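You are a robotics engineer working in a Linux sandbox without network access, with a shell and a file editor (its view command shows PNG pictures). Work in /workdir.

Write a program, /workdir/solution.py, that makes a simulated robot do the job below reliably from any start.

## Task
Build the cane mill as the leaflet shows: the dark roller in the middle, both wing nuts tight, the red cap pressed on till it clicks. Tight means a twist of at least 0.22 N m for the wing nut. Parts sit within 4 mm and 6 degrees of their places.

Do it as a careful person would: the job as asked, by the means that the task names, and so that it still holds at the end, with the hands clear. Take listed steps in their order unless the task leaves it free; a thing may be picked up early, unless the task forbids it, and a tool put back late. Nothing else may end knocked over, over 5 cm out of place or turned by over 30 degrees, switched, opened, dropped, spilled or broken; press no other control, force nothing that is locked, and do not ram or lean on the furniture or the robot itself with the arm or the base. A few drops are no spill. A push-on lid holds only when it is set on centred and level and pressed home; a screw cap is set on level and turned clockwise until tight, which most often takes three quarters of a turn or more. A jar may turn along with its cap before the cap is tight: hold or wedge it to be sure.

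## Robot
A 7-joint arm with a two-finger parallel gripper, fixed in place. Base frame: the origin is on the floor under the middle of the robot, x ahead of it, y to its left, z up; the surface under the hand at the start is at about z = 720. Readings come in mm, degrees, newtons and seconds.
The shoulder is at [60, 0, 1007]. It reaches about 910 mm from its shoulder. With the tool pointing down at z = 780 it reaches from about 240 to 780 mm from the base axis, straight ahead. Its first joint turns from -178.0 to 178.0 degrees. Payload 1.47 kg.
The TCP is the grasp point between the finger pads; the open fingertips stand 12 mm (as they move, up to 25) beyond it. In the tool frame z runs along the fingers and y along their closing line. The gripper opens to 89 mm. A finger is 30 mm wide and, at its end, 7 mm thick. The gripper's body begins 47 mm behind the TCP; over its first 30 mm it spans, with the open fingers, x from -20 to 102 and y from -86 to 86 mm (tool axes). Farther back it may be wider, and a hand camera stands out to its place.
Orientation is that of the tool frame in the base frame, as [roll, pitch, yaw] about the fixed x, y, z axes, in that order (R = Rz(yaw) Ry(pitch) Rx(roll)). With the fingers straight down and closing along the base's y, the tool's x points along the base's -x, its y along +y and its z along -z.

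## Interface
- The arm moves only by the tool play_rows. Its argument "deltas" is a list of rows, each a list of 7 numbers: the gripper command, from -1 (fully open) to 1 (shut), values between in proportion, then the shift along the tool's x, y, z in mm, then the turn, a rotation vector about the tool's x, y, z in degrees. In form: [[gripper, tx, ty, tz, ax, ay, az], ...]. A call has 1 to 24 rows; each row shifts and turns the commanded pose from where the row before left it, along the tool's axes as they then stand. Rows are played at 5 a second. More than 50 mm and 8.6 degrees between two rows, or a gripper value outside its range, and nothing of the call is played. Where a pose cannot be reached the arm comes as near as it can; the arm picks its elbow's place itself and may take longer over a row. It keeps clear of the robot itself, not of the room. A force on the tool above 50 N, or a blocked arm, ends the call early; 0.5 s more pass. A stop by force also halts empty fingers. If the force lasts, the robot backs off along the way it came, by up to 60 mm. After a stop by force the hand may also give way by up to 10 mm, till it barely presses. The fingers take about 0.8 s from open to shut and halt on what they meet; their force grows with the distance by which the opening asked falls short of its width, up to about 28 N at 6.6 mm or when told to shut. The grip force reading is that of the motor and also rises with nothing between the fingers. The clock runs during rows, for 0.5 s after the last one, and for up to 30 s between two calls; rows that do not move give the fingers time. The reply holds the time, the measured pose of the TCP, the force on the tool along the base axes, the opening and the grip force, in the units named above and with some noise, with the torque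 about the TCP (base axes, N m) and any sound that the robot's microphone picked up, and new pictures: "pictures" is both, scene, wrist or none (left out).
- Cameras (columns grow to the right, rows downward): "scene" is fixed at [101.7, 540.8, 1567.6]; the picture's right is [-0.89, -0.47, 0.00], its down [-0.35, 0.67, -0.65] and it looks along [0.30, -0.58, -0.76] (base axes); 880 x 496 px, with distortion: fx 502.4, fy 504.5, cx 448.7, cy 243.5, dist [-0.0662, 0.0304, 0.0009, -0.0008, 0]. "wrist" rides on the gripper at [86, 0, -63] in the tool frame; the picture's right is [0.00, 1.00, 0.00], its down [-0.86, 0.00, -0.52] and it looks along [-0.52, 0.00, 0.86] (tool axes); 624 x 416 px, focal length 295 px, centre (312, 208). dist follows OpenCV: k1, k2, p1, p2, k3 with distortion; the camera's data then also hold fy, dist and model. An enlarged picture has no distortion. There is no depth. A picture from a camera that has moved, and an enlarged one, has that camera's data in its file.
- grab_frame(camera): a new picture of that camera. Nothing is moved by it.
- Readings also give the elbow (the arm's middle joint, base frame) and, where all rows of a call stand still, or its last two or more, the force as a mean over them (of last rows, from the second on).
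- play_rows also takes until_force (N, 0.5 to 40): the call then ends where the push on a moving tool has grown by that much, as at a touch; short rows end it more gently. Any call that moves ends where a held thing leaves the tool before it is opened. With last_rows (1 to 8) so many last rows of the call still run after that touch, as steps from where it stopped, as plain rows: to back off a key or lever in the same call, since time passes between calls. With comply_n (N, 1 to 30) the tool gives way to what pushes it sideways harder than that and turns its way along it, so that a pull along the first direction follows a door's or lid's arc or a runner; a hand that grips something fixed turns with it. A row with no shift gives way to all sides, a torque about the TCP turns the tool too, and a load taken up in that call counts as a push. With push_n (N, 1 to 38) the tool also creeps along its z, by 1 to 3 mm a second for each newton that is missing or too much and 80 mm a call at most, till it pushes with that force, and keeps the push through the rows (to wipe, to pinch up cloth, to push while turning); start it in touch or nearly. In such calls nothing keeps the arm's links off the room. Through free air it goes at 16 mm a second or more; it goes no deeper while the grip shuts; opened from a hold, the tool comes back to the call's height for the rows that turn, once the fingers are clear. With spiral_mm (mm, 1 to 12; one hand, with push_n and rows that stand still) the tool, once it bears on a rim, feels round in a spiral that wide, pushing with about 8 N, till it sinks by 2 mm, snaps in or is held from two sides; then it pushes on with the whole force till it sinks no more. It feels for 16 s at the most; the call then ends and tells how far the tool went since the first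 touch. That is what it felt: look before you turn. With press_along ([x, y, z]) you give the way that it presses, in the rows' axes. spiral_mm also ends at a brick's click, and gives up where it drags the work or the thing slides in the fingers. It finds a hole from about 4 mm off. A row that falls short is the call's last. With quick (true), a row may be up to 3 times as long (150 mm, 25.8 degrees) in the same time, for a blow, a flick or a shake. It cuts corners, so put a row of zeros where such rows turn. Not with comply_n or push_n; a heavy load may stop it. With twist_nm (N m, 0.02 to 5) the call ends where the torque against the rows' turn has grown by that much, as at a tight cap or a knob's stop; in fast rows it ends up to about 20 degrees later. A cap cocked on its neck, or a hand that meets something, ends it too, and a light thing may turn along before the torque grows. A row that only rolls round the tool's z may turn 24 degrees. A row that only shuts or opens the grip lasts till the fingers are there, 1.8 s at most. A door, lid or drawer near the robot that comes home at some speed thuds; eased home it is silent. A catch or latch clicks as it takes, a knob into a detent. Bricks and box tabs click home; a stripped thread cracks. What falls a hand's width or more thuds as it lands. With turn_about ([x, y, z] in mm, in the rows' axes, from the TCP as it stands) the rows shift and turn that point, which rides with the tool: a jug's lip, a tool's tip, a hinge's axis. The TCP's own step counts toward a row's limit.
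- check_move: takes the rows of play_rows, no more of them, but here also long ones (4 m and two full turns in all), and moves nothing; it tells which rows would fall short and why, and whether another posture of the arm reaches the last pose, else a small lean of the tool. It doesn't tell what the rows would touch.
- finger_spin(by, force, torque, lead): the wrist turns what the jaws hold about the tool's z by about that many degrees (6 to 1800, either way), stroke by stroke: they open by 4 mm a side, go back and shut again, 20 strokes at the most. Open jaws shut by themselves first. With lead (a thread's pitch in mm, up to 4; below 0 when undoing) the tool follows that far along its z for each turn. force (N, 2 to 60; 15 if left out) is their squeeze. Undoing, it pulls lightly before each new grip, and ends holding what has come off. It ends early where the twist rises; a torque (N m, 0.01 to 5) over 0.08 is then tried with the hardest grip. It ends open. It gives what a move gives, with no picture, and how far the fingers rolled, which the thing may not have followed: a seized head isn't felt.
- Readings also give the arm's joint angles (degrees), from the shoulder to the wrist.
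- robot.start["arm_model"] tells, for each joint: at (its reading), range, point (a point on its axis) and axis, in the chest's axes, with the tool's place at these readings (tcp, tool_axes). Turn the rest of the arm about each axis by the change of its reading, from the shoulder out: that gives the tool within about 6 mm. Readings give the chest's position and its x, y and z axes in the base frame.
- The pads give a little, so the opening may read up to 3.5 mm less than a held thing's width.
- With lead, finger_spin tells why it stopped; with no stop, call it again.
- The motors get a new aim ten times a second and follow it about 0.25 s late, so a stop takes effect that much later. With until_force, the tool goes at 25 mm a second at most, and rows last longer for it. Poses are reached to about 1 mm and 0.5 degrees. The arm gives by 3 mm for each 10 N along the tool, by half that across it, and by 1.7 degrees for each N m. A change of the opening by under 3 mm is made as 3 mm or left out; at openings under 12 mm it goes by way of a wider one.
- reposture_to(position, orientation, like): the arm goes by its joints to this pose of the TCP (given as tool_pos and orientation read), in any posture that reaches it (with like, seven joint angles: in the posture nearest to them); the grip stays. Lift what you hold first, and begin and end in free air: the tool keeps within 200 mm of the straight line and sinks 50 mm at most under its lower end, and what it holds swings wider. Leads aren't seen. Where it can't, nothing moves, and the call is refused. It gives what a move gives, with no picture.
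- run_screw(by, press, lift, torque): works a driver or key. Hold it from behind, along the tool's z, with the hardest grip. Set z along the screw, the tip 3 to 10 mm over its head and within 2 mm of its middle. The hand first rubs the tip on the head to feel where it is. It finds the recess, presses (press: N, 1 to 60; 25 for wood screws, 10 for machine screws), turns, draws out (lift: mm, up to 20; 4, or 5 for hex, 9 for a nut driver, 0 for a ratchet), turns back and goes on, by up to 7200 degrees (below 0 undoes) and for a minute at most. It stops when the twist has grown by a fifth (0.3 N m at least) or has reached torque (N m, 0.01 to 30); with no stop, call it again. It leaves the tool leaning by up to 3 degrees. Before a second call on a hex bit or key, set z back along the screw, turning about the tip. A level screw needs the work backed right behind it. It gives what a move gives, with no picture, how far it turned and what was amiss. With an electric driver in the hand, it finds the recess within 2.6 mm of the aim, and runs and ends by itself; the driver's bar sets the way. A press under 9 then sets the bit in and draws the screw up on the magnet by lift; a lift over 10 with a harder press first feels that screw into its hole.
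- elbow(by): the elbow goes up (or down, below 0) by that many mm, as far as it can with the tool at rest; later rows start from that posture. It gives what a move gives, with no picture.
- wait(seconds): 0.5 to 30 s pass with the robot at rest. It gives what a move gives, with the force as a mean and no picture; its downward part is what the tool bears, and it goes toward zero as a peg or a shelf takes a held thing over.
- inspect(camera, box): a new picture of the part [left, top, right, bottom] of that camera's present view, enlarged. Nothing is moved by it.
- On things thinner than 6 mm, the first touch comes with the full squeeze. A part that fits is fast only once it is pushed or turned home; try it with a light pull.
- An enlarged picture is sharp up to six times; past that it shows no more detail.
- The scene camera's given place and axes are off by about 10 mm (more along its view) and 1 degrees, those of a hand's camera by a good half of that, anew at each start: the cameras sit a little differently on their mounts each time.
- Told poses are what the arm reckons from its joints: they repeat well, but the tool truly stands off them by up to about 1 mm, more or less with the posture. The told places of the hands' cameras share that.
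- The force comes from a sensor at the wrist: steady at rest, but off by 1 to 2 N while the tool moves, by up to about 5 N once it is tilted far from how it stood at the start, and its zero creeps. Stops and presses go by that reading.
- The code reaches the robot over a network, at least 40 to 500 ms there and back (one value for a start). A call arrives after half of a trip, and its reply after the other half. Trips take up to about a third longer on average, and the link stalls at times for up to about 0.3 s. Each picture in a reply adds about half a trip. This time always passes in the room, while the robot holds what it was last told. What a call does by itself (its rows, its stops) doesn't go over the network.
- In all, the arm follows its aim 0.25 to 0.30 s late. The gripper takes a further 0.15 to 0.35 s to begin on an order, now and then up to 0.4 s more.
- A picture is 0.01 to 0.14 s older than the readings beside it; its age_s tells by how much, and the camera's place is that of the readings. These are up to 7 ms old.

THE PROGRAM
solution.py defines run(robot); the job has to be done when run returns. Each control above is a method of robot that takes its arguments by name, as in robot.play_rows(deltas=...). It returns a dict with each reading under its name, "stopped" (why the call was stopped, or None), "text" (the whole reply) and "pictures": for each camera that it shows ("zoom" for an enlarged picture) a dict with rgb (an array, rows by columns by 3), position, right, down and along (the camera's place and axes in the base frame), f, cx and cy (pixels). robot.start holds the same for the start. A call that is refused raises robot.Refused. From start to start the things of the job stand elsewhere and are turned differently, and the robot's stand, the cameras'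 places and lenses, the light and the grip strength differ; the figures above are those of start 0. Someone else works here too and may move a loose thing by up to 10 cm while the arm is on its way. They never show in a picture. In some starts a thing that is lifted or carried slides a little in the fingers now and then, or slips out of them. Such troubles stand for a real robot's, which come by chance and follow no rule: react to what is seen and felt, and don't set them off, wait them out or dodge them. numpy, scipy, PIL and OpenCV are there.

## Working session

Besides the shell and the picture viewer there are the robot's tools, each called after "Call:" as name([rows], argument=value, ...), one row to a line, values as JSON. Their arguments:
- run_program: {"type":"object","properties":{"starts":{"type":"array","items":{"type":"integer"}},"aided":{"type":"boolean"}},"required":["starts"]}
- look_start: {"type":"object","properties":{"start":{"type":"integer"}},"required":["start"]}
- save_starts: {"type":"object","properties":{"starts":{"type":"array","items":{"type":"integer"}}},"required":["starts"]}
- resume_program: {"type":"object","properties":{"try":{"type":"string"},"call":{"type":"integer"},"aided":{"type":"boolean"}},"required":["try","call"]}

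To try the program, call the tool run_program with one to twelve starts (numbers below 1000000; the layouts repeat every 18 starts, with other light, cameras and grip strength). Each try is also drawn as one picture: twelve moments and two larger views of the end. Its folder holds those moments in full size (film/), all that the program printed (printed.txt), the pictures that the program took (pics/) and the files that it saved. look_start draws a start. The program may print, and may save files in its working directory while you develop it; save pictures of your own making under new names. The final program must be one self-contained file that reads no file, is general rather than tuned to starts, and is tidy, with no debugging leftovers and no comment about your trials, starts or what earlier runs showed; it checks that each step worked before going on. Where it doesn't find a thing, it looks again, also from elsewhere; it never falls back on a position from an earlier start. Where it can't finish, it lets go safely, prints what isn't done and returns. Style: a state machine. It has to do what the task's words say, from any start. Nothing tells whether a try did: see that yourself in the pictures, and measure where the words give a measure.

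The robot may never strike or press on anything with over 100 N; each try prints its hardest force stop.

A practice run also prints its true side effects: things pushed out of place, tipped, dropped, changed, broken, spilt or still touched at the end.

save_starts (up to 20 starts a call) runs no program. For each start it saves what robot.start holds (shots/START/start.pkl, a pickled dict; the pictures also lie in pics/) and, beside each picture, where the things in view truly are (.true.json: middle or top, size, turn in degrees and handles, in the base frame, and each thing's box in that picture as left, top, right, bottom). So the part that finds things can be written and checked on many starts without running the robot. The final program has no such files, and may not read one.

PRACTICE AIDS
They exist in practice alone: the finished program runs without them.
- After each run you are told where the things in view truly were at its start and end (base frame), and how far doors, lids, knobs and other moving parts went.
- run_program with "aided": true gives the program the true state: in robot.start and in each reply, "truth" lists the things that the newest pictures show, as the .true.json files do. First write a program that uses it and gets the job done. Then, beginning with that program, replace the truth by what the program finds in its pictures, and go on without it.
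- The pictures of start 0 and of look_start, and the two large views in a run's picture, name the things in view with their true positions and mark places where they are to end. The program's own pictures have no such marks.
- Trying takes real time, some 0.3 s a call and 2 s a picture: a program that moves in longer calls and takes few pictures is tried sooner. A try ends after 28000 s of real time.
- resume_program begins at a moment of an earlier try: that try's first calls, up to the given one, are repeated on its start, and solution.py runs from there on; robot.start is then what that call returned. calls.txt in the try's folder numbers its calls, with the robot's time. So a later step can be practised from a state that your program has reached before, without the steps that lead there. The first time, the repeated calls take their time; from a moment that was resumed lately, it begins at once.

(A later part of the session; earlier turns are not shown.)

```bash
cd /workdir/dev; cat src/10_geometry.py src/20_shapes.py
```

```text
"""Builds the cane mill, part by part in the leaflet's order.

Things are found in the pictures of the hand's camera: colours suggest places, and shapes laid on the
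pictures' edges give the poses. For each step a hold is planned that leaves room for the hand both where
the part lies and where it goes; a part that lies the wrong way is first set down the right way up.
Parts go in by feel, and each is looked at again before the next step begins.

The state machine is the class Job at the end of the file.
"""

import enum
import functools
import itertools
from dataclasses import dataclass

import cv2
import numpy as np
from scipy import ndimage
from scipy.optimize import least_squares
from scipy.spatial import cKDTree
from scipy.spatial.transform import Rotation


class Trouble(Exception):
    """A step did not work out."""


# --------------------------------------------------------------------------------------
# Poses (4 x 4 matrices, mm and degrees) and solid shapes
# --------------------------------------------------------------------------------------

X, Y, UP = np.eye(3)


def wrap(angle, period=360.0):
    return (angle + period / 2) % period - period / 2


def unit(v):
    v = np.asarray(v, float)
    return v / np.maximum(np.linalg.norm(v, axis=-1, keepdims=True), 1e-9)


def heading(v):
    return float(np.degrees(np.arctan2(v[1], v[0])))


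def angle_between(a, b):
    return float(np.degrees(np.arccos(np.clip(unit(a) @ unit(b), -1, 1))))


def turn(rotvec):
    return Rotation.from_rotvec(np.asarray(rotvec, float), degrees=True).as_matrix()


def turn_of(R):
    return Rotation.from_matrix(R).as_rotvec(degrees=True)


def pose(p=(0, 0, 0), R=None, yaw=0.0):
    T = np.eye(4)
    T[:3, :3] = turn(UP * yaw) if R is None else R
    T[:3, 3] = p
    return T


def inverse(T):
    return pose(-T[:3, :3].T @ T[:3, 3], T[:3, :3].T)


def apply(T, points):
    return np.asarray(points, float) @ T[:3, :3].T + T[:3, 3]


def shifted(T, by):
    return pose(T[:3, 3] + by, T[:3, :3])


def turned(T, rotvec, about):
    """The pose T turned about a point, both given in T's parent frame."""
    R = turn(rotvec)
    return pose(about + R @ (T[:3, 3] - about), R @ T[:3, :3])


def sphere(count):
    """Directions spread evenly over the sphere."""
    z, a = np.linspace(-1, 1, 2 * count + 1)[1::2], np.arange(count) * np.pi * (3 - np.sqrt(5))
    return np.c_[np.sqrt(1 - z * z) * np.cos(a), np.sqrt(1 - z * z) * np.sin(a), z]


def circle(r, x=0.0, y=0.0, sides=32):
    a = np.arange(sides) * 2 * np.pi / sides
    return np.c_[x + r * np.cos(a), y + r * np.sin(a)]


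def rect(x0, x1, y0, y1):
    (x0, x1), (y0, y1) = sorted((x0, x1)), sorted((y0, y1))
    return np.array([[x0, y0], [x1, y0], [x1, y1], [x0, y1]], float)


def square(side):
    return rect(-side / 2, side / 2, -side / 2, side / 2)


def side_normals(outline):
    d = unit(np.roll(outline, -1, 0) - outline)
    return np.c_[d[:, 1], -d[:, 0], np.zeros(len(d))]


class Solid:
    """A convex, anticlockwise outline drawn out along z, with or without a through hole."""

    def __init__(self, outline, z0, z1, paint, hole=None, frame=np.eye(4)):
        self.outline, self.z0, self.z1 = np.asarray(outline, float), z0, z1
        self.paint, self.hole, self.frame = paint, hole, frame
        self.corners = apply(frame, [(*p, z) for z in (z0, z1) for p in self.outline])
        self.faces = self._planes(self.outline, [(0, 0, 1, z1), (0, 0, -1, -z0)])
        self.hole_faces = None if hole is None else self._planes(hole, [])

    def _planes(self, outline, ends):
        n = side_normals(outline)
        planes = np.array([*np.c_[n, np.sum(n[:, :2] * outline, 1)], *ends])
        n = planes[:, :3] @ self.frame[:3, :3].T
        return n, planes[:, 3] + n @ self.frame[:3, 3]

    def edges(self, spacing):
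        """Samples on the edges: rows of point, direction, both faces' normals, sharpness."""
        rows = []
        for outline, sign in ((self.outline, 1), (self.hole, -1)):
            if outline is None:
                continue
            normals, sharp = sign * side_normals(outline), len(outline) < 12
            for i, (a, b) in enumerate(zip(outline, np.roll(outline, -1, 0))):
                lines = [((*a, self.z1), (*b, self.z1), UP, True),
                         ((*a, self.z0), (*b, self.z0), -UP, True)]
                if sign > 0:
                    lines.append(((*a, self.z0), (*a, self.z1), normals[i - 1], sharp))
                for start, end, other, is_sharp in lines:
                    run = np.subtract(end, start)
                    count = max(1, int(round(np.linalg.norm(run) / spacing)))
                    for t in (np.arange(count) + 0.5) / count:
                        rows.append([*(start + t * run), *unit(run), *normals[i], *other, is_sharp])
        rows = np.array(rows, float)
        for k in range(0, 12, 3):
            rows[:, k:k + 3] = rows[:, k:k + 3] @ self.frame[:3, :3].T
        rows[:, :3] += self.frame[:3, 3]
        return rows

    def blocks(self, points, eye):
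        """Which of the points this solid hides from the eye."""
        rays = unit(eye - points)

        def span(normals, offsets):
            rate = rays @ normals.T
            rate[np.abs(rate) < 1e-9] = 1e-9
            t = (offsets - points @ normals.T) / rate
            return np.where(rate < 0, t, -1e9).max(1), np.where(rate > 0, t, 1e9).min(1)

        enter, leave = span(*self.faces)
        enter = np.maximum(enter, 0.0)
        leave = np.minimum(leave, np.linalg.norm(eye - points, axis=1))
        through = leave - enter
        if self.hole is not None:
            h0, h1 = span(*self.hole_faces)
            through -= np.maximum(0.0, np.minimum(leave, h1) - np.maximum(enter, h0))
        return through > 0.8

    def distance(self, points):
        """Distance of the points from the solid with its hole filled; below 0 inside."""
        d = points @ self.faces[0].T - self.faces[1]
        side, end = d[:, :-2].max(1), d[:, -2:].max(1)
        return np.where((side > 0) & (end > 0), np.hypot(side, end), np.maximum(side, end))


def box(x0, x1, y0, y1, z0, z1, paint):
    return Solid(rect(x0, x1, y0, y1), z0, z1, paint)


def disc(r, z0, z1, paint, bore=None, x=0.0, y=0.0):
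    return Solid(circle(r, x, y), z0, z1, paint, None if bore is None else circle(bore, x, y))


class Shape:
    """A rigid thing made of solids."""

    def __init__(self, solids, spacing=2.0):
        self.solids, self.spacing = solids, spacing
        self.corners = np.vstack([s.corners for s in solids])
        self.middle = (self.corners.min(0) + self.corners.max(0)) / 2
        self.radius = float(np.linalg.norm(self.corners - self.middle, axis=1).max())

    def edges(self):
        """The solids' edge samples, less those that lie in a joint between two solids."""
        rows = np.vstack([s.edges(self.spacing) for s in self.solids])
        p, n1, n2 = rows[:, :3], rows[:, 6:9], rows[:, 9:12]
        free = [self.distance(p + 0.3 * (a * n1 + b * n2), holes=True) > 0
                for a, b in ((1, 1), (1, -1), (-1, 1))]
        seam = free[0] & (free[1] != free[2]) | ~free[0] & ~free[1] & ~free[2]
        return rows[~seam | (rows[:, 12] == 0) & free[0]]

    def samples(self):
        """Points a few mm apart on the edges."""
        points = self.edges[:, :3]
        return points[np.unique(np.round(points / 3.5), axis=0, return_index=True)[1]]

    def filling(self):
        """Some points inside."""
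        points = np.random.default_rng(0).uniform(self.corners.min(0), self.corners.max(0), (2000, 3))
        return points[self.distance(points, holes=True) < 0][:100]

    def nearest(self, points, most):
        """The least distance of the points from the shape, counted up to most."""
        half = np.ptp(self.corners, axis=0) / 2
        points = points[np.all(np.abs(points - self.middle) < half + most, axis=1)]
        return min(most, self.distance(points).min()) if len(points) else most

    def distance(self, points, holes=False):
        nearest = np.full(len(points), 1e9)
        for s in self.solids:
            d = s.distance(points)
            if holes and s.hole is not None:
                d = np.maximum(d, -(points @ s.hole_faces[0].T - s.hole_faces[1]).max(1))
            nearest = np.minimum(nearest, d)
        return nearest

    def hides(self, points, eye):
        rays = unit(eye - points)
        near = np.linalg.norm(np.cross(self.middle - points, rays), axis=1) < self.radius
        hidden = np.zeros(len(points), bool)
        for s in self.solids:
            todo = np.flatnonzero(near & ~hidden)
            if not len(todo):
                break
            hidden[todo] = s.blocks(points[todo], eye)
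        return hidden

    def seen_edges(self, eye):
        """Indices of the edge samples that show from the eye (in the shape's own frame)."""
        e = self.edges
        rays = eye - e[:, :3]
        a, b = np.sum(rays * e[:, 6:9], 1) > 0, np.sum(rays * e[:, 9:12], 1) > 0
        index = np.flatnonzero(np.where(e[:, 12] > 0, a | b, a != b))
        lifted = e[index, :3] + 0.1 * (e[index, 6:9] + e[index, 9:12])
        return index[~self.hides(lifted, eye)]

    def sketches(self):
        """Directions to look from, and for each a few of the edge samples that show from there."""
        directions = sphere(300)
        seen = [self.seen_edges(self.middle + 400 * d) for d in directions]
        return cKDTree(directions), self.edges[[s[np.linspace(0, len(s) - 1, 70).astype(int)] for s in seen], :6]


def gap(a, b, most):
    """The distance between two bodies, each a (shape, pose), counted up to most."""
    (first, second), T = (a[0], b[0]), inverse(b[1]) @ a[1]
    if np.linalg.norm(apply(T, first.middle) - second.middle) > first.radius + second.radius + most:
        return most
    return min(second.nearest(apply(T, first.samples), most),
               first.nearest(apply(inverse(T), second.samples), most))


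def heights(body):
    """The lowest and the highest level of a body."""
    z = apply(body[1], body[0].corners)[:, 2]
    return z.min(), z.max()


# --------------------------------------------------------------------------------------
# The kit, the hand and what else stands on the table
# --------------------------------------------------------------------------------------

TABLE = 720.0
SOCKET_PITCH, STUD_Y, SLOT_X = 51.0, 106.0, -49.5
FLOOR, BOSS = 25.7, 44.2        # the levels of the base's tray and of the bosses in it
RACK_HOLES = (-78.0, 0.0, 78.0)
SIDES = (1, -1)


def base_shape():
    """x points away from the spout, y along the row of sockets."""
    solids = [box(-62, 62, -150, 150, 0, 12.5, "plate"), box(-52, 52, -130, 130, 12.5, FLOOR, "red"),
              box(47, 52, -130, 130, FLOOR, 40.7, "red"), box(-87, -52, -22, 22, 22.7, FLOOR, "red")]
    solids += [disc(18, FLOOR, BOSS, "red", bore=11, y=k * SOCKET_PITCH) for k in (-1, 0, 1)]
    for s in SIDES:
        solids += [box(-52, 47, s * 125, s * 130, FLOOR, 40.7, "red"),
                   box(-52, -47, s * 28, s * 125, FLOOR, 40.7, "red"),
                   box(-87, -57.9, s * 18, s * 22, FLOOR, 34.7, "red"),
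                   box(SLOT_X - 8.4, SLOT_X + 8.4, s * 22.8, s * 28, FLOOR, 46.7, "red"),
                   box(SLOT_X - 8.4, SLOT_X - 2.6, s * 18, s * 22.8, FLOOR, 46.7, "red"),
                   box(SLOT_X + 2.6, SLOT_X + 8.4, s * 18, s * 22.8, FLOOR, 46.7, "red"),
                   disc(14, FLOOR, BOSS, "red", y=s * STUD_Y), disc(4, BOSS, 142.7, "steel", y=s * STUD_Y)]
    return Shape(solids)


def roller_shape(paint, square_top, pin_top=None):
    solids = [disc(24, 22, 82, paint), disc(7, 0, 22, "steel"), disc(7, 82, 107, "steel"),
              Solid(square(9.6), 107, square_top, "steel")]
    return Shape(solids + ([disc(3.4, square_top, pin_top, "steel")] if pin_top else []), 1.5)


def beam_shape():
    return Shape([disc(21, 0, 12, "red", bore=11, x=k * SOCKET_PITCH) for k in (-1, 0, 1)]
                 + [disc(15, 0, 12, "red", bore=4.5, x=s * STUD_Y) for s in SIDES]
                 + [box(s * a, s * b, -13.7, 13.7, 0, 12, "red")
                    for s in SIDES for a, b in ((15, 36), (66, 100))])


def gear_shape():
    tooth = [(18.9, -3.5), (25, -2.7), (28.7, -1.2), (28.7, 1.2), (25, 2.7), (18.9, 3.5)]
    return Shape([Solid(circle(19.9), 0, 11.6, "yellow", square(10.2)),
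                  Solid(circle(13.4), 11.6, 22, "yellow", square(10.2))]
                 + [Solid(tooth, 0, 11.6, "yellow", frame=pose(yaw=30 * k)) for k in range(12)], 1.5)


def nut_shape():
    wing = [(7, 2.6), (16.6, 7.8), (21.6, 17), (21, 22), (18.7, 24.3), (12.4, 24.2), (7, 12.4)]
    return Shape([disc(9.3, 0, 12.8, "steel", bore=4.2)]
                 + [Solid(wing, -2.5, 2.5, "steel", frame=pose(yaw=a) @ pose(R=turn(X * 90)))
                    for a in (0, 180)], 1.0)


def grille_shape():
    """The strainer as it shows from close by, with the slits near its foot."""
    bars = [(3.5 * k - 1.05, 3.5 * k + 1.05) for k in range(-4, 5)] + [(s * 15.55, s * 22.3) for s in SIDES]
    return Shape([box(-22.3, 22.3, -1.95, 1.95, *levels, "steel") for levels in ((0, 3), (23, 38))]
                 + [box(*bar, -1.95, 1.95, 3, 23, "steel") for bar in bars], 1.0)


BASE, BEAM, GEAR, NUT = base_shape(), beam_shape(), gear_shape(), nut_shape()
KING, PALE = roller_shape("dark", 145, 156), roller_shape("wood", 132)
SHAFTS = {roller: Shape(roller.solids[2:], 0.7) for roller in (KING, PALE)}
HUB = Shape(GEAR.solids[1:2], 0.7)
BUSH = Shape([disc(15.9, 14.4, 23, "brass", bore=7.9), disc(10.2, 0, 14.4, "brass", bore=7.3)], 1.2)
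PILLAR = Shape([disc(12.4, 0, 75, "black", bore=5.0)], 1.5)
CAP = Shape([disc(10.3, 0, 10, "red", bore=3.4), disc(10.3, 10, 12.5, "red"),
             Solid(square(0.4), 15.6, 16, "red")], 1.0)       # the last is the top of its dome
STRAINER, GRILLE = Shape([box(-22.3, 22.3, -1.95, 1.95, 0, 38, "steel")], 1.0), grille_shape()
CRANK = Shape([Solid(square(24), 0, 16, "black", square(10.2)), box(12, 82, -8.6, 8.6, 7, 15, "black"),
               disc(11, 0, 16, "black", x=88), disc(10.8, 16, 60, "wood", x=88)], 1.5)
HOLDER = Shape([Solid(rect(-32, 32, -18, 18), 0, 16.3, "wood", rect(-24, 24, -3, 3))])
RACK = Shape([Solid(rect(-35, 35, y - 39 + 2 * (y < 0), y + 39 - 2 * (y > 0)), 0, 28, "wood",
                    circle(7.2, 0, y)) for y in RACK_HOLES], 3.0)
LEAFLET = Shape([Solid(rect(0, 302, -208, 208), -3, 0, "paper", frame=pose((0, 0, 8), turn(Y * -60)))], 6.0)
ROBOT_COLUMN = Shape([disc(70, 500, 1090, "paper", x=60)], 10.0)

NOMINAL_HAND_EYE = pose((86.0, 0.0, -63.7), turn((0, -31.14, 0)) @ turn((0, 0, 90)))


def fingertip(opening):
    """How far the fingertips stand beyond the TCP."""
    return float(np.sqrt(55.0 ** 2 - (opening / 2 - 9.0) ** 2) - 29.9)


@functools.lru_cache(maxsize=64)
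def finger_shape(opening, grown=0.0):
    """Both fingers, in the tool's frame."""
    tip, inner = fingertip(opening), opening / 2
    return Shape([solid for s in SIDES for solid in (
        box(-15 - grown, 15 + grown, s * (inner - grown), s * (inner + 7 + grown),
            tip - 40, tip + grown, "black"),
        box(-9 - grown, 9 + grown, s * (inner + 4), s * (inner + 14 + grown),
            tip - 45, tip - 6, "black"),
        box(-15 - grown, 15 + grown, s * (inner + 2), s * (inner + 36), tip - 70, tip - 38, "black"))])


@functools.lru_cache(maxsize=64)
def hand_shape(opening):
    """The hand behind the fingers: knuckles, palm, body and camera."""
    inner = opening / 2
    knuckles = [box(-8, 8, s * (inner + 2), s * max(inner + 42, 56), -100, fingertip(opening) - 60, "black")
                for s in SIDES]
    return Shape(knuckles + [box(*limits, "black") for limits in (
        (-20, 20, -50, 50, -80, -47), (-38, 38, -50, 50, -160, -80), (-52, -27, -17, 17, -120, -80),
        (72, 106, -16, 16, -85, -50), (30, 85, -8, 8, -115, -70))], 4.0)
```

```bash
cd /workdir/dev; cat src/25_kinds.py src/40_arm.py
```

```text
@dataclass(frozen=True)
class Grip:
    """Where the pads can take a part: round a point, closing along the part's x or y."""
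    at: tuple
    width: float
    bites: tuple            # how far the fingertips may reach past that point, best first
    across: tuple = (0, 1, 0)
    round: bool = False     # whether they may close along any other level line, too
    lifts: bool = True      # else the part may only be slid; with no width, by the fingertips on its face


@dataclass(frozen=True, eq=False)
class Kind:
    name: str
    shape: Shape
    count: int = 1
    period: int = 0         # the turn about its z after which it is the same; 0 if it is round
    rests: tuple = (np.eye(3),)     # how it may lie on the table; the usual way first
    grips: tuple = ()       # the first is the one to build it in with
    rights: float = 0.0     # a tilt from which it falls upright when it is let go
    reversible: bool = False        # whether it is the same upside down

    @property
    def paint(self):
        return self.shape.solids[0].paint


@dataclass(eq=False)
class Thing:
    kind: Kind
    pose: np.ndarray
    built_in: bool = False

    @property
    def body(self):
        return self.kind.shape, self.pose

    @property
    def middle(self):
        return apply(self.pose, self.kind.shape.middle)

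    @property
    def tilt(self):
        return angle_between(self.pose[:3, 2], UP)

    def settled(self):
        """Its pose on the table, if that is much like its pose; else its pose."""
        error = min((self.tilt - angle_between(R[:, 2], UP) for R in self.kind.rests), key=abs)
        R = turn(unit(np.cross(self.pose[:3, 2], UP)) * error) @ self.pose[:3, :3]
        if self.kind is STRAINERS and abs(R[2, 1]) > 0.99:      # on its face
            R = turn(np.degrees(np.cross(R[:, 1] / R[2, 1], UP))) @ R
        T = resting(self.kind.shape, R, *self.middle[:2])
        return T if abs(error) < 8 and abs(apply(T, self.kind.shape.middle)[2] - self.middle[2]) < 3 else self.pose


def tilts(*angles, roll=0.0):
    return tuple(turn(X * angle) @ turn(UP * roll) for angle in angles)


def roller_kind(name, shape, count):
    return Kind(name, shape, count, 90, tilts(0, 90, 75, 60, 45),
                (Grip((0, 0, 122), 9.6, (13,)), Grip((0, 0, 60), 48, (12, 7), round=True)))


NUT_ROLL = 19.0         # how far a lying nut can roll before a wing meets the table

MILL = Kind("base", BASE, period=360)
STAND, SHEET = Kind("rack", RACK, period=180), Kind("leaflet", LEAFLET, period=360)
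BLOCK = Kind("strainer holder", HOLDER, period=180)
STRAINER_EDGES = Grip((0, 0, 30), 44.6, (9, 5, 0.7), (1, 0, 0))
STRAINERS = Kind("strainer", STRAINER, 1, 180, tilts(0, 90),
                 (Grip((0, 0, 30), 3.9, (14, 8)), STRAINER_EDGES, Grip((0, 0, 8), 44.6, (0.7,), (1, 0, 0)),
                  Grip((0, 0, 19), 38, (5, 0.7), (0, 0, 1)),
                  *(Grip((0, 0, 19), 0, (-2.7,), across, lifts=False) for across in ((1, 0, 0), (0, 0, 1)))))
BUSHES = Kind("bush", BUSH, 6, 0, tilts(0, 180, 90, 68),
              (Grip((0, 0, 18.7), 31.8, (12.5, 8, 3), round=True), Grip((0, 0, 4), 20.4, (7, 4), round=True)))
KINGS, PALES = roller_kind("dark roller", KING, 1), roller_kind("pale roller", PALE, 2)
PILLARS = Kind("pillar", PILLAR, 2, 0, tilts(0, 90), (Grip((0, 0, 60), 24.8, (16, 11, 6), round=True),),
               reversible=True)
BEAMS = Kind("head beam", BEAM, 1, 180, tilts(0, 90),
             (Grip((0, 0, 6), 42, (4, 1.5), round=True), Grip((0, 0, 6), 12, (4, -6), (0, 0, 1)),
              *(Grip((s * STUD_Y, 0, 6), 30, (4, 1.5), round=True, lifts=False) for s in SIDES)),
             rights=60, reversible=True)
NUTS = Kind("wing nut", NUT, 2, 180, tilts(90, 0, 118.5) + tilts(90, roll=NUT_ROLL) + tilts(90, roll=-NUT_ROLL),
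            (Grip((0, 0, 19), 5, (4.5,)), Grip((0, 0, 19), 43, (8, 5, 3.3), (1, 0, 0)),
             *(Grip((0, 0, 19), 42.6, (8,), tuple(turn(UP * s * NUT_ROLL) @ X)) for s in SIDES),
             Grip((0, 0, 12.1), 24.3, (7, 4), (0, 0, 1))), rights=30)
GEARS = Kind("gear", GEAR, 3, 90, tilts(0, 180, 90),
             (Grip((0, 0, 18), 26.8, (5, 2), round=True), Grip((0, 0, 6), 57.4, (9, 4, 1.5), round=True)), rights=66)
CRANKS = Kind("crank", CRANK, 1, 360, tilts(0, 90, -90),
              (Grip((0, 0, 8), 24, (5.5,)), Grip((88, 0, 40), 21.6, (9, 5), round=True),
               Grip((0, 0, 8), 16, (9, 5), (0, 0, 1))))
CAPS = Kind("red cap", CAP, 1, 0, tilts(0, 90, 180),
            tuple(Grip((0, 0, z), 20.6, (5.5, 2), round=True) for z in (8.5, 3.5)), rights=45)
# In the order in which they are looked for: what is plain to see first.
LOOSE_KINDS = (STAND, GEARS, BEAMS, CRANKS, PILLARS, KINGS, PALES, BLOCK, BUSHES, CAPS, STRAINERS, NUTS)


def resting(shape, R, x=0.0, y=0.0, level=TABLE):
    """The pose of a shape that rests on a level, turned by R, with its middle over x, y."""
    middle = R @ shape.middle
    return pose((x - middle[0], y - middle[1], level - (shape.corners @ R[2]).min()), R)


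@dataclass(frozen=True, eq=False)
class Step:
    """A step of the leaflet."""
    name: str
    kind: Kind
    place: np.ndarray       # in the base's frame
    entries: tuple          # the heights over its place at which the part meets a rim or a tip
    caught: float = 0.0     # if it goes over a roller's shaft: the height at which it guides that shaft
    release: float = 0.0    # the height at which the fingers have to let go of it
    pressed: float = 0.0    # if it is a push fit: the height from which it can be pressed home


def leaflet_steps():
    rows = (("middle", 0), ("left", 1), ("right", -1))

    def at(row, z):
        """Neighbouring gears mesh when their squares differ by half a tooth."""
        return pose((0, row * SOCKET_PITCH, z), yaw=15 * abs(row))

    return [
        Step("strainer", STRAINERS, pose((SLOT_X, 0, FLOOR), yaw=90), (21,)),
        *(Step(f"{n} lower bush", BUSHES, at(k, 30.4), (14.4,), 0, 10, 14.6) for n, k in rows),
        *(Step(f"{n} roller", PALES if k else KINGS, at(k, 32.3), (22,)) for n, k in rows),
        *(Step(f"{n} pillar", PILLARS, pose((0, k * STUD_Y, BOSS)), (98,)) for n, k in rows[1:]),
        Step("head beam", BEAMS, pose((0, 0, 119.2), yaw=90), (68, 23)),
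        *(Step(f"{n} upper bush", BUSHES, at(k, 117.5), (*((46.4,) if k else (70.4, 59.4)), 21.4, 14.4),
               30, 10, 14.6) for n, k in rows),
        *(Step(f"{n} wing nut", NUTS, pose((0, k * STUD_Y, 131.2)), (11.5,)) for n, k in rows[1:]),
        *(Step(f"{n} gear", GEARS, at(k, 140.5), (23.5, 11.6) if k else (47.5, 36.5), 15)
          for n, k in rows),
        Step("crank", CRANKS, pose((0, 0, 162.5), yaw=180), (25.5, 14.5), 5),
        Step("red cap", CAPS, pose((0, 0, 180.8)), (7.5,), pressed=6.5),
    ]


# --------------------------------------------------------------------------------------
# The arm
# --------------------------------------------------------------------------------------

SHOULDER = np.array([60.0, 0.0, 1007.0])
FULL_OPENING = 88.8
TOOL_DOWN = np.diag([-1.0, 1.0, -1.0])
OUT_OF_REACH = "out of reach"


def polar_pose(azimuth, radius, z, lean_out, lean_left, spin):
    """A tool pose about the shoulder. With no spin the camera is on the outer side."""
    around = turn(UP * azimuth)
    R = around @ turn((lean_left, -lean_out, 0)) @ turn(UP * (180 - spin)) @ TOOL_DOWN
    return pose(around @ (radius, 0, z) + SHOULDER * (1, 1, 0), R)


def polar_of(T):
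    out = T[:3, 3] - SHOULDER
    R = turn(UP * -heading(out)) @ T[:3, :3]
    lean = unit(np.cross(-UP, R[:, 2])) * angle_between(-UP, R[:, 2])
    spin = wrap(-heading(turn(-lean) @ R[:, 0]))
    return np.array([heading(out), np.hypot(*out[:2]), T[2, 3], -lean[1], lean[0], spin])


def between(a, b, step=40.0, turn_step=8.0):
    """Poses on the straight way from a (left out) to b."""
    shift, rotvec = b[:3, 3] - a[:3, 3], turn_of(b[:3, :3] @ a[:3, :3].T)
    count = int(np.ceil(max(np.linalg.norm(shift) / step, np.linalg.norm(rotvec) / turn_step, 1)))
    return [pose(a[:3, 3] + t * shift, turn(t * rotvec) @ a[:3, :3])
            for t in np.arange(1, count + 1) / count]


def round_about(a, b, step=30.0, turn_step=7.0):
    """Poses from a (left out) round the shoulder to b, never across the wrist's end stop."""
    ends = polar_of(a), polar_of(b)
    fine = [polar_pose(*p) for p in np.linspace(*ends, 9)]
    need = max(max(np.linalg.norm(q[:3, 3] - p[:3, 3]) / step,
                   np.linalg.norm(turn_of(p[:3, :3].T @ q[:3, :3])) / turn_step)
               for p, q in zip(fine, fine[1:]))
    return [polar_pose(*p) for p in np.linspace(*ends, int(8 * need) + 2)[1:]]


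def courses(start, end):
    """Courses round the shoulder: straight on, by way of places nearer to the robot, or with the tool upright."""
    def detours(T, radius):
        azimuth, out, z, lean_out, lean_left, spin = polar_of(T)
        leans = [[(lean_out, lean_left)], [(0, 0)], [(lean_out, 0), (0, 0)], [(0, lean_left), (0, 0)]]
        return [[polar_pose(azimuth, min(out, radius), z, *lean, spin) for lean in way]
                for way in leans[:4 if np.hypot(lean_out, lean_left) > 15 else 1]]

    farthest = max(polar_of(start)[1], polar_of(end)[1])
    for radius in {min(farthest, r) for r in (np.inf, 580, 500, 420)}:
        for first, last in itertools.product(detours(start, radius), detours(end, radius)):
            yield [T for a, b in itertools.pairwise((start, *first, *last[::-1], end)) for T in round_about(a, b)]


class Kinematics:
    """Joint angles for tool poses, with the elbow kept up."""

    def __init__(self, start):
        model, chest = start["arm_model"], start["chest position"]
        self.at, self.axes = np.array(model["at"]), unit(model["axis"])
        self.points = np.add(model["point"], chest)
        self.tool = pose(np.add(model["tcp"], chest), np.array(model["tool_axes"]).T)
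        self.low, self.high = (np.array(model["range"]) + (2, -2)).T
        self.low[[1, 3]] = -53, 25      # not leaning far back, nor stretched

    def forward(self, q):
        """Tool poses, and the joints' points and axes, for rows of joint angles."""
        T, points, axes = np.tile(np.eye(4), (len(q), 1, 1)), [], []
        for point, axis, angles in zip(self.points, self.axes, (q - self.at).T):
            points.append(T[:, :3, :3] @ point + T[:, :3, 3])
            axes.append(T[:, :3, :3] @ axis)
            joint = np.tile(np.eye(4), (len(q), 1, 1))
            joint[:, :3, :3] = turn(angles[:, None] * axis)
            joint[:, :3, 3] = point - joint[:, :3, :3] @ point
            T = T @ joint
        return T @ self.tool, np.stack(points, 1), np.stack(axes, 1)

    def solve(self, poses, near=None, margin=1.0):
        """Joint angles, the joints' points, and whether each pose is reached, off the joints' ends."""
        poses = np.asarray(poses)
        if near is None:
            near = [(p[0], 20, 0, 100, 0, 60 - p[3], p[5]) for p in map(polar_of, poses)]
        q = np.broadcast_to(near, (len(poses), 7))
        ease = np.array([1, 1, 0.15, 1, 1, 1, 1])
        for _ in range(25):
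            q = np.clip(q, self.low + 8 * margin, self.high - 8 * margin * (np.arange(7) != 3))
            T, points, axes = self.forward(q)
            error = np.c_[(poses[:, :3, 3] - T[:, :3, 3]) / 300,
                          np.radians(turn_of(poses[:, :3, :3] @ T[:, :3, :3].transpose(0, 2, 1)))]
            if np.abs(error).max() < 1e-3:
                break
            J = np.concatenate([np.cross(axes, T[:, None, :3, 3] - points) / 300, axes], axis=2)
            J = J * ease[:, None]
            gain = np.linalg.solve(J.transpose(0, 2, 1) @ J + 1e-3 * np.eye(6), error[..., None])
            step = np.degrees(J @ gain)[..., 0] * ease
            q = q + step / np.maximum(1, np.abs(step).max(1, keepdims=True) / 20)
        return q, points, np.abs(error).max(1) < 4e-3

    def track(self, poses, q):
        """The joint angles from q on along poses; None if the arm falls short or its wrist may turn over."""
        angles = [self.solve(poses[:1], q * (np.arange(7) != 2), 0.5)[0][0]]
        for T in poses[1:]:
            (q,), _, (reached,) = self.solve([T], angles[-1], 0.5)
            if not reached or abs(q[4] - angles[-1][4]) > 25 or abs(q[4]) > max(125, abs(angles[0][4]) + 10):
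                return None
            angles.append(q)
        return np.array(angles)


class Arm:
    """The robot's controls, in terms of tool poses."""

    def __init__(self, robot):
        self.robot, self.reply = robot, robot.start
        self.kinematics = Kinematics(robot.start)
        self.hand_eye = NOMINAL_HAND_EYE
        self.aim, self.jaws = self.tool, FULL_OPENING       # the pose and the opening asked
        self.clicked = False

    @property
    def tool(self):
        R = Rotation.from_euler("xyz", self.reply["orientation"], degrees=True).as_matrix()
        return pose(self.reply["tool_pos"], R)

    @property
    def opening(self):
        return self.reply["width"]

    @property
    def grip(self):
        """The gripper command for the opening asked."""
        return 1 - 2 * self.jaws / FULL_OPENING

    @property
    def force(self):
        return np.array(self.reply["contact_force"])

    @property
    def twist(self):
        """The torque against a clockwise turn about the upright."""
        return self.reply["wrist_torque"][2]

    @property
    def joints(self):
        return np.array(self.reply["joint angles"])

    def call(self, control, **arguments):
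        try:
            self.reply = getattr(self.robot, control)(**arguments)
        except self.robot.Refused as refusal:
            raise Trouble(f"{control} was refused: {refusal}") from None
        heard = self.reply["text"].partition("heard:")[2].partition("\n")[0]
        self.clicked |= "click" in heard or "snap" in heard
        return self.reply["stopped"] or (OUT_OF_REACH if OUT_OF_REACH in self.reply["text"] else None)

    def step_to(self, goal):
        """The row that takes the aim to a pose. The robot counts in tenths of a mm; so does the aim."""
        step = inverse(self.aim) @ goal
        shift, rotvec = np.round(step[:3, 3], 1), np.round(turn_of(step[:3, :3]), 2)
        self.aim = self.aim @ pose(shift, turn(rotvec))
        return [*shift.tolist(), *rotvec.tolist()]

    def follow(self, poses, rest=0, **options):
        """Move through poses and rest for some rows; returns why it was stopped, if it was."""
        goals = [*poses, *[None] * rest]
        for first in range(0, len(goals), 24):
            path, rows = [self.aim], []
            for goal in goals[first:first + 24]:
                rows.append([self.grip, *([0.0] * 6 if goal is None else self.step_to(goal))])
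                path.append(self.aim)
            self.aim = path[0]
            stopped = self.call("play_rows", deltas=rows, **options)
            self.aim = path[-1]
            if stopped and "row's line" in stopped:
                fine = [T for a, b in zip(path, path[1:]) for T in between(a, b, 0.5, 0.5)]
                self.aim = min(fine, key=lambda T: sum(self.miss(T)))
            elif stopped or "push_n" in options:
                self.aim = self.tool
            elif np.linalg.norm(self.force) < 2 and self.miss(self.aim)[0] > 3:
                self.aim = self.tool        # the robot had given way by itself
            if stopped:
                return stopped
        return None

    def can_follow(self, way):
        """Whether the arm would get along a way from the posture that it is in."""
        stride = int(np.ceil(len(way) / 24))
        steps = (inverse(a) @ b for a, b in itertools.pairwise([self.aim, *way[::-stride][::-1]]))
        rows = [[self.grip, *T[:3, 3].tolist(), *turn_of(T[:3, :3]).tolist()] for T in steps]
        try:
            return "fall short" not in self.robot.check_move(deltas=rows)["text"]
        except self.robot.Refused:
            return False

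    def move(self, goal, step=40.0, rest=0, **options):
        return self.follow(between(self.aim, goal, step), rest, **options)

    def miss(self, goal):
        """How far (mm, degrees) the tool is from a pose."""
        return (float(np.linalg.norm(goal[:3, 3] - self.tool[:3, 3])),
                float(np.linalg.norm(turn_of(goal[:3, :3].T @ self.tool[:3, :3]))))

    def set_jaws(self, opening):
        self.jaws = float(np.clip(opening, 0.0, FULL_OPENING))
        self.follow([], rest=3)

    def reposture(self, goal, joints=None, splits=2):
        """Go by the joints to a pose high above the table, with the elbow up."""
        joints = self.kinematics.solve([goal])[0][0] if joints is None else joints
        angles = Rotation.from_matrix(goal[:3, :3]).as_euler("xyz", degrees=True)
        try:
            stopped = self.call("reposture_to", position=goal[:3, 3].tolist(), orientation=angles.tolist(),
                                like=joints.tolist())
        except Trouble:
            if not splits:
                return self.follow(round_about(self.aim, goal), rest=1)
            halfway = (self.joints + joints) / 2        # the tool would sink too far there: lift it
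            via = self.kinematics.forward(halfway[None])[0][0]
            via[2, 3] = max(via[2, 3], min(self.aim[2, 3], goal[2, 3]))
            return (self.reposture(via, self.kinematics.solve([via], halfway)[0][0], splits - 1)
                    or self.reposture(goal, joints, splits - 1))
        self.aim = self.tool if stopped else goal
        return stopped

    def look(self, window=None):
        """A view from the hand's camera, enlarged to a window of its picture if one is given."""
        if window is None:
            picture = self.robot.grab_frame(camera="wrist")["pictures"]["wrist"]
        else:
            box_ = [int(round(v)) for v in window]
            picture = self.robot.inspect(camera="wrist", box=box_)["pictures"]["zoom"]
        return View(picture, self.hand_eye, self.opening)

    def look_at(self, points, margin=12.0):
        """A view enlarged to some points, with a margin (mm) round them."""
        lens = self.robot.start["pictures"]["wrist"]
        size = np.array(lens["rgb"].shape[1::-1])
        seen = apply(inverse(self.tool @ self.hand_eye), points)
        scale = lens["f"] / np.maximum(seen[:, 2:], 30.0)
        uv = (lens["cx"], lens["cy"]) + seen[:, :2] * scale
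        low, high = (uv - margin * scale).min(0).clip(0, size), (uv + margin * scale).max(0).clip(0, size)
        span = size * np.clip(((high - low) / size).max(), 1 / 5, 1)
        corner = np.clip((low + high - span) / 2, 0, size - span)
        return self.look([*corner, *(corner + span)])
```

```bash
cd /workdir/dev; cat src/45_planning.py
```

```text
# --------------------------------------------------------------------------------------
# Planning: where the hand fits, and how to hold a part
# --------------------------------------------------------------------------------------

HOVER = 90.0            # the hand comes straight down on a part from this height
STEEPEST = 61.0         # the most that the tool may lean
LEAN_COST = 0.06        # for each degree


@dataclass(eq=False)
class Hold:
    """A way to hold a part: the tool's pose in the part's frame."""
    grip: Grip
    tool: np.ndarray
    cost: float
    straight: bool          # fit to build the part in with
    rough: bool = False     # the part may turn anyhow as the fingers shut


@dataclass(eq=False)
class Way:
    """How the tool leaves a pose: straight up to a corner, and on to a pose over everything."""
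    corner: np.ndarray
    top: np.ndarray
    joints: np.ndarray      # at the top


@dataclass(eq=False)
class Plan:
    """Take a thing with the tool at pick, and let go of it with the tool at drop."""
    thing: Thing
    hold: Hold
    pick: np.ndarray
    opening: float
    drop: np.ndarray
    cost: float


@functools.lru_cache(maxsize=None)
def holds(kind):
    found = []
    swings = [0, 180] + [s * t for s in SIDES for t in (10, 20, 33, 45, 57, 70, 80, 90, 105, 123, 135, 150)]
    for rank, grip in enumerate(kind.grips):
        inward = -UP if grip.across[2] == 0 else Y
        frame = np.c_[np.cross(grip.across, inward), grip.across, inward]
        phases = range(0, kind.period or 1, 15 if grip.round else 180)
        for phase, swing, bite, side in itertools.product(phases, swings, grip.bites, (0, 6, -6, 11, -11)):
            if side == 0 or swing % 90:
                tool = (pose(grip.at, turn(UP * phase) @ frame @ turn(Y * swing))
                        @ pose((side, 0, bite - fingertip(grip.width))))
                cost = 2 * min(rank, 1) + 0.4 * (grip.bites[0] - bite) + 0.15 * abs(side)
                straight = rank < 2 and abs(swing) <= 45 if kind is STRAINERS else rank == swing == 0
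                found.append(Hold(grip, tool, cost, straight))
    return found


def copies(T, period):
    """The poses that come to the same for a thing with this period."""
    return [T @ pose(yaw=yaw) for yaw in range(0, 360, period or 15)]


def leans(hold, places):
    """How far the tool leans with a hold on a part at each place; endless if it is too far or too low."""
    upward = (places @ hold.tool)[:, 2]
    angles = np.degrees(np.arccos(np.clip(-upward[:, 2], -1, 1)))
    lowest = (upward[:, :3] @ finger_shape(hold.grip.width).corners.T).min(1) + upward[:, 3]
    return np.where((angles < STEEPEST) & (lowest > TABLE + 1.1), angles, np.inf)


def relief(things):
    """The level of the things' tops in each cell of the map."""
    levels, cells = np.full((len(MAP_Y), len(MAP_X)), TABLE), np.dstack(np.meshgrid(MAP_X, MAP_Y))
    for T, solid in ((t.pose, solid) for t in things for solid in t.kind.shape.solids):
        corners, normals = apply(T, solid.corners), solid.faces[0] @ T[:3, :3].T
        under = cells_in(cv2.convexHull(np.float32(corners[:, :2]))[:, 0])
        roof = np.c_[normals, solid.faces[1] + normals @ T[:3, 3]][normals[:, 2] > 0.3]
        tops = ((roof[:, 3] - cells[under] @ roof[:, :2].T) / roof[:, 2]).min(1)
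        levels[under] = np.maximum(levels[under], tops)
    return levels


class World:
    """The things on the table, and the room that they leave for the arm."""

    def __init__(self, kinematics):
        self.kinematics, self.things, self.table = kinematics, [], None
        self.failed_holds = []
        self.picks = {}         # by thing and hold, as far as they have been worked out

    def all(self, kind):
        return [t for t in self.things if t.kind is kind]

    def loose(self, kind=None):
        return [t for t in self.things if t.kind.grips and not t.built_in and kind in (None, t.kind)]

    def movable(self):
        return [t for t in self.things if not t.built_in and t.kind not in (MILL, SHEET)]

    def missing(self):
        return [k for k in LOOSE_KINDS if len(self.all(k)) < k.count]

    def without(self, *things):
        return [t for t in self.things if t not in things]

    @staticmethod
    def clearance(body, things, most):
        return min([most] + [gap(body, t.body, most) for t in things])

    def posture(self, tools, near, margin):
        """Joint angles for poses that follow each other, with the wrist and forearm clear; or None."""
        near = self.kinematics.solve(tools[:1])[0][0] if near is None else near
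        angles, joints, reached = self.kinematics.solve(tools, near, margin)
        swirls = np.abs(np.diff(angles, axis=0)).max(initial=0) > 45        # as where the wrist is straight
        if not reached.all() or swirls and margin >= 1:
            return None
        line = np.vstack([np.r_[np.linspace(j[3], j[5], 12), np.linspace(j[5], apply(tool, UP * -190), 5)]
                          for j, tool in zip(joints, tools)])
        room = 65 + 10 * margin
        if line[:, 2].min() < TABLE + room or any(
                t.kind.shape.nearest(apply(inverse(t.pose), line), room) < room for t in self.things):
            return None
        return angles

    def ceiling(self):
        """The level over which the arm may go by its joints, sinking as it may."""
        return max([TABLE + 160] + [heights(t.body)[1] for t in self.things if t.kind is not SHEET]) + 65

    def vantage(self, point, out, left):
        """A tool pose over everything from which the camera sees a point, looking so far out and left."""
        azimuth, radius = polar_of(pose(point))[:2]
        z = self.ceiling() + 20
        out = np.clip(out, *np.degrees(np.arctan2((radius - 620, radius - 400), z + 95 - point[2])))
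        tool = polar_pose(azimuth, 0, 0, 31 + out, left, 0)
        camera = tool @ NOMINAL_HAND_EYE
        tool = shifted(tool, point - camera[:3, 3])
        return shifted(tool, camera[:3, 2] * (z - tool[2, 3]) / camera[2, 2])

    def way_up(self, tool, rise, things, load=None, near=None, margin=1.0):
        """A way from a pose, straight up by rise at least; load is a body in the tool's frame.

        Plans keep a margin, which may be given up when they are carried out.
        """
        bodies = [(finger_shape(40.0), pose()), (hand_shape(FULL_OPENING), pose())] + [load] * bool(load)
        full = max(rise, self.ceiling() - min(heights((shape, tool @ T))[0] for shape, T in bodies))
        azimuth, radius, z, *attitude = polar_of(tool)
        radii = sorted({float(np.clip(radius, 300, 600)), 600, 540, 470, 400}, key=lambda r: abs(r - radius))
        for r, up in itertools.product(radii, (full, (full + rise) / 2, rise)):
            corner, top = shifted(tool, UP * up), polar_pose(azimuth, r, z + full, *attitude)
            angles = self.posture([tool, *between(tool, corner, 60), *between(corner, top, 60)], near, margin)
            if angles is not None and all(self.clearance((shape, at @ T), things, 12) >= 7 + 5 * margin
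                                          for at in between(corner, top, 20) for shape, T in bodies):
                return Way(corner, top, angles[-1])
        return None

    def low_way(self, start, joints, end, things, load, sag):
        """The lowest way from start to end that keeps over the things; None if the arm cannot follow any.

        The load, a body in the tool's frame, is given room to slide down by sag.
        """
        ground, ways = ndimage.maximum_filter(relief(things), 13) + 12, []
        hand = np.vstack([finger_shape(40.0).samples, hand_shape(60.0).samples])

        def level_for(T):
            points = np.vstack([apply(T, hand), apply(T @ load[1], load[0].samples) - UP * sag])
            cells = (points[:, 1::-1] - (MAP_Y[0], MAP_X[0])).T / CELL
            return T[2, 3] + (ndimage.map_coordinates(ground, cells, order=0, mode="nearest") - points[:, 2]).max()

        for course in ([start, *course] for course in courses(start, end)):
            levels = ndimage.maximum_filter1d([level_for(T) for T in course], 3)
            levels = np.minimum(np.maximum.accumulate(levels), np.maximum.accumulate(levels[::-1])[::-1])
            path = between(start, shifted(start, UP * 20), 10)
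            for T in (*(shifted(T, UP * (level - T[2, 3])) for T, level in zip(course, levels)), end):
                path += between(path[-1], T, 32)
            ways.append(path)
        for path in sorted(ways, key=lambda way: sum((T[2, 3] - TABLE) ** 2 for T in way)):
            angles = self.kinematics.track([start, *path], joints)
            if (angles is not None and self.posture(path, angles[1:], 0.5) is not None
                    and all(gap((hand_shape(60.0), T), (ROBOT_COLUMN, pose()), 25) >= 25 for T in path)):
                return path
        return None

    def crowding(self, tool, openings, part, things):
        """A cost for how tight it is for the hand round a part (a body) and over it; None if it does not fit."""
        fixed = [t for t in things if t.built_in or t.kind is MILL]
        loose = [t for t in things if t not in fixed]
        hand, cost = hand_shape(max(openings)), 0.0
        if heights((hand, tool))[0] < TABLE + 6 or gap((hand, tool), (ROBOT_COLUMN, pose()), 30) < 30:
            return None
        if gap((hand, tool), part, 4) < 4 or gap((finger_shape(min(openings) + 3), tool), part, 0.3) < 0.3:
            return None
        limits = [(hand, fixed, 3, 20), (hand, loose, 4, 20)]
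        for fingers in map(finger_shape, openings):
            limits += [(fingers, fixed, 0.8, 4), (fingers, loose, 1.5, 8)]
            if heights((fingers, tool))[0] < TABLE + 1.1:
                return None
        for shape, near, least, ample in limits:
            room = self.clearance((shape, tool), near, ample)
            if room < least:
                return None
            cost += 2 * (1 - room / ample) ** 2
        for z in range(15, 200, 20):
            if any(self.clearance((shape, shifted(tool, UP * z)), near, least) < least
                   for shape, near, least, _ in limits):
                return None
        return cost

    def best_pose(self, kind, hold, places, things, plays, rise):
        """The cheapest (cost, tool, opening) for a hold on a part at one of the places, or None."""
        costs = LEAN_COST * leans(hold, places)
        places, costs = places[np.isfinite(costs)], costs[np.isfinite(costs)]
        if not len(places):
            return None
        tools = places @ hold.tool
        q, _, reached = self.kinematics.solve(tools)
        straight, turned_over = (-22 < q[:, 5]) & (q[:, 5] < 12), np.abs(q[:, 4]) > 120     # of the wrist
        costs += (q[:, 6] / 150) ** 4 + 2 * straight + 4 * turned_over + np.where(reached, 0, np.inf)
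        best, budget, load = None, np.inf, (kind.shape, inverse(hold.tool))
        for k, (rank, play) in itertools.product(np.argsort(costs), enumerate(plays)):
            if costs[k] + rank < budget:
                openings = hold.grip.width, min(hold.grip.width + 2 * play, FULL_OPENING)
                tight = self.crowding(tools[k], openings, (kind.shape, places[k]), things)
                if tight is None or costs[k] + rank + tight >= budget:
                    continue
                if self.way_up(tools[k], rise, things, load):
                    best = costs[k] + rank + tight, tools[k], openings[1]
                    budget = best[0] - 0.3
                else:
                    costs[k] = np.inf
        return best

    def can_take(self, kind, T, things):
        sources = np.array(copies(T, kind.period))
        return any(self.best_pose(kind, hold, sources, things, (4,), HOVER) for hold in holds(kind) if hold.grip.lifts)

    def transfer(self, thing, places, rise=HOVER, straight=False, budget=30.0):
        """The cheapest plan that takes a thing to one of the places, or None."""
        kind, others, best = thing.kind, self.without(thing), None
        sources, places = np.array(copies(thing.pose, kind.period)), np.array(places)
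        costs = {hold: hold.cost + 3 * self.failed_holds.count(hold)
                 for hold in holds(kind) if (hold.straight if straight else hold.grip.lifts)}
        least = {hold: cost + LEAN_COST * (leans(hold, sources).min() + leans(hold, places).min())
                 for hold, cost in costs.items()}
        for hold in sorted(least, key=least.get):
            if least[hold] >= budget:
                break
            if (thing, hold) not in self.picks:
                self.picks[thing, hold] = self.best_pose(kind, hold, sources, others, (8, 4), HOVER)
            pick = self.picks[thing, hold]
            drop = pick and self.best_pose(kind, hold, places, others, (3.5,), rise)
            if drop and costs[hold] + pick[0] + drop[0] < budget:
                best = Plan(thing, hold, pick[1], pick[2], drop[1], costs[hold] + pick[0] + drop[0])
                budget = best.cost - 0.5
        return best

    def slide(self, thing):
        """A plan that slides a thing along the table to where it can be lifted, or None."""
        kind, others = thing.kind, self.without(thing)
        sources, room = np.array(copies(thing.pose, kind.period)), self.clearance(thing.body, others, 6) - 1
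        picks = [(hold, self.best_pose(kind, hold, sources, others, (8, 4), HOVER)) for hold in holds(kind)
                 if not hold.grip.lifts and not hold.tool[0, 2] and hold not in self.failed_holds]
        picks = sorted(((hold, *pick) for hold, pick in picks if pick), key=lambda p: p[0].cost + p[1])[:6]
        for distance, (x, y) in itertools.product((30, 60, 100, 150) if picks else (), circle(1, sides=12)):
            path = [np.array([x, y, 0]) * d for d in range(10, distance + 1, 10)]
            bodies = [(kind.shape, shifted(thing.pose, d)) for d in path]
            if (min(self.clearance(body, others, 6) for body in bodies) > room
                    and self.from_edge(thing.middle + path[-1]) > 50 and self.can_take(kind, bodies[-1][1], others)):
                for hold, cost, tool, opening in picks:
                    if self.way_up(shifted(tool, path[-1]), HOVER, others) and None not in (
                            self.crowding(shifted(tool, d), (hold.grip.width, opening), body, others)
                            for d, body in zip(path, bodies)):
                        return Plan(thing, hold, tool, opening, shifted(tool, path[-1]), cost)
        return None

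    def grabs(self, thing):
        """(cost, width, tool pose) for all the ways to shut the fingers on what stands out of a thing."""
        points = apply(thing.pose, thing.kind.shape.samples) - thing.middle
        chance = np.random.default_rng(len(self.failed_holds))      # another choice after each failure
        for yaw, lean, cant in itertools.product(range(0, 360, 15), range(-60, 61, 15), (0, 15, -15)):
            R = turn(UP * yaw) @ turn((cant, lean, 0)) @ TOOL_DOWN
            x, y, z = (points @ R).T
            for side, bite in itertools.product((0, 6, -6, 11, -11), (6, 2, -2, -6)):
                span = y[(np.abs(x - side) < 15) & (z < bite)]
                if len(span) > 10 and z.min() < bite - 4 and np.ptp(span) < FULL_OPENING - 6:
                    width = float(np.ceil(np.ptp(span)))
                    at = thing.middle + R @ (side, (span.min() + span.max()) / 2, bite - fingertip(width))
                    yield (LEAN_COST * abs(lean) + 0.1 * (abs(cant) + abs(side)) - 0.25 * bite + 0.03 * width
                           + 0.3 * (np.ptp(y) - width) + chance.uniform(0, 1)), width, pose(at, R)

    def grab(self, thing):
        """A plan that takes a thing out of a tight place anyhow, or None."""
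        shape, others = thing.kind.shape, self.without(thing)
        obstacles = np.vstack([apply(t.pose, t.kind.shape.samples) for t in others])
        obstacles = obstacles[np.linalg.norm(obstacles - thing.middle, axis=1) < 220]
        for cost, width, tool in sorted(self.grabs(thing), key=lambda grab: grab[0]):
            hold = Hold(Grip(tuple(shape.middle), width, ()), inverse(thing.pose) @ tool, cost, False, True)
            near = apply(inverse(tool), obstacles)
            if (finger_shape(width + 5).nearest(near, 1) > 0.8 and hand_shape(width + 5).nearest(near, 4) > 3
                    and self.crowding(tool, (width, width + 5), thing.body, others) is not None
                    and self.way_up(tool, HOVER, others, (shape, inverse(hold.tool)))):
                return Plan(thing, hold, tool, width + 5, tool, cost)
        return None

    def from_edge(self, point):
        return cv2.pointPolygonTest(np.float32(self.table), tuple(point[:2]), True)

    def free_spots(self, thing, most=4):
        """Places on the table with much room round them, well within reach."""
        spots = np.array([polar_pose(azimuth, radius, TABLE, 0, 0, 0)[:3, 3]
                          for azimuth in range(-66, 67, 3) for radius in range(350, 620, 20)])
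        inside = np.array([self.from_edge(spot) for spot in spots])
        room = np.min([cKDTree(apply(t.pose, t.kind.shape.samples)[:, :2]).query(spots[:, :2])[0]
                       for t in self.without(thing)], axis=0)
        score = np.minimum(np.minimum(room, inside), 140) - 0.05 * np.linalg.norm(spots - thing.middle, axis=1)
        score -= 0.15 * np.abs(np.linalg.norm((spots - SHOULDER)[:, :2], axis=1) - 470)
        score[np.minimum(room, inside - 20) < thing.kind.shape.radius / 2 + 25] = -np.inf
        chosen = []
        while len(chosen) < most and np.isfinite(score.max()):
            chosen.append(spots[score.argmax()])
            score[np.linalg.norm(spots - chosen[-1], axis=1) < 100] = -np.inf
        return chosen

    def stages(self, thing):
        """Sets of places from which a thing may be easier to build in, the most promising first."""
        kind, shape, spots = thing.kind, thing.kind.shape, self.free_spots(thing)

        def on_table(*ways, towards=-1.0):
            for spot in spots:
                places = [resting(shape, turn(UP * yaw) @ R, *spot[:2]) for yaw in range(0, 360, 15) for R in ways]
                yield [T for T in places if unit((SHOULDER - spot)[:2]) @ T[:2, 2] >= towards]

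        def tilted(angle):
            axes = {grip.across for grip in kind.grips if grip.across[2] == 0} | {(int(kind.period > 0), 0, 0)}
            return [turn(np.multiply(axis, s * angle)) for s in SIDES for axis in axes if any(axis)]

        yield from on_table(np.eye(3))
        if kind.rights and thing.tilt > kind.rights:
            yield from on_table(*tilted(kind.rights))
        lying = tilted(90) if kind.period in (0, 90) else tilts(90, -90)
        yield from on_table(*lying, towards=0.6)        # its top to the robot: so it is easiest to stand up
        yield from on_table(*lying)
        spots = [spot for spot in spots if np.linalg.norm((spot - thing.middle)[:2]) > 60]
        yield from on_table(thing.pose[:3, :3])

    def stands(self, strainer, goals):
        """The stages for a strainer: it does not stand by itself, but from something narrow it can be tipped up."""
        others, level = self.without(strainer), np.array([pose((0, 0, TABLE + 99), R) for R in tilts(90, -90)])
        fitting = [hold for hold in holds(STRAINERS) if hold.straight and leans(hold, level).min() < 50
                   and hold not in self.failed_holds and self.best_pose(STRAINERS, hold, goals, others, (3.5,), HOVER)]
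        fitting = sorted(fitting, key=lambda hold: hold.cost)[:6]
        stands = [t for t in self.loose(BUSHES) + self.loose(GEARS) + self.all(BLOCK)
                  if t.tilt < 5 and np.linalg.norm((t.middle - strainer.middle)[:2]) > 30]
        for stand in sorted(stands, key=lambda t: abs(polar_of(t.pose)[1] - 540)):
            places = [resting(STRAINER, turn(UP * yaw) @ turn(X * 90), *stand.middle[:2], heights(stand.body)[1])
                      for yaw in range(0, 360, 30)]
            yield [T for T in places if any(
                self.best_pose(STRAINERS, hold, np.array(copies(T, 180)), others, (8,), HOVER) for hold in fitting)]

    def trapped(self, newcomer):
        """The loose parts that touch the mill, or could not be taken once a newcomer is built in."""
        mill = [t for t in self.things if t.built_in or t.kind is MILL] + [newcomer]
        return [t for t in self.loose() if gap(t.body, newcomer.body, 200) < 200
                and (self.clearance(t.body, mill, 2) < 2 or not self.can_take(t.kind, t.pose, mill))]

    def plan_for(self, step, goal):
        """A plan that builds a part in, or else one that prepares for that; and which it is."""
        self.picks, parts, best = {}, self.loose(step.kind), None
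        places = np.array(copies(shifted(goal, UP * step.release), 0 if step.kind is NUTS else step.kind.period))
        budget = 22 if step.kind is STRAINERS else 14       # past this cost, a part is set down in a better way first
        neighbours = [t for t in self.loose() if t not in parts and self.clearance(t.body, parts, 60) < 60]
        trapped = self.trapped(Thing(step.kind, goal, True))
        for group, last_resort in ((trapped, trapped), (parts, ()), (neighbours, parts)):
            for part in (t for t in group if t in parts):
                best = self.transfer(part, places, step.entries[0] + 15, True, best.cost if best else budget) or best
            if best:
                return best, True
            stages = [self.stands(t, places) if t.kind is STRAINERS else self.stages(t) for t in group]
            for stage in itertools.zip_longest(*stages):
                for part, spots in zip(group, stage):
                    best = spots and self.transfer(part, spots, budget=best.cost if best else 30) or best
                if best:
                    return best, False
            best = next(filter(None, itertools.chain(map(self.slide, group), map(self.grab, last_resort))), None)
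            if best:
                return best, False
        raise Trouble(f"the {step.kind.name} cannot be taken")
```

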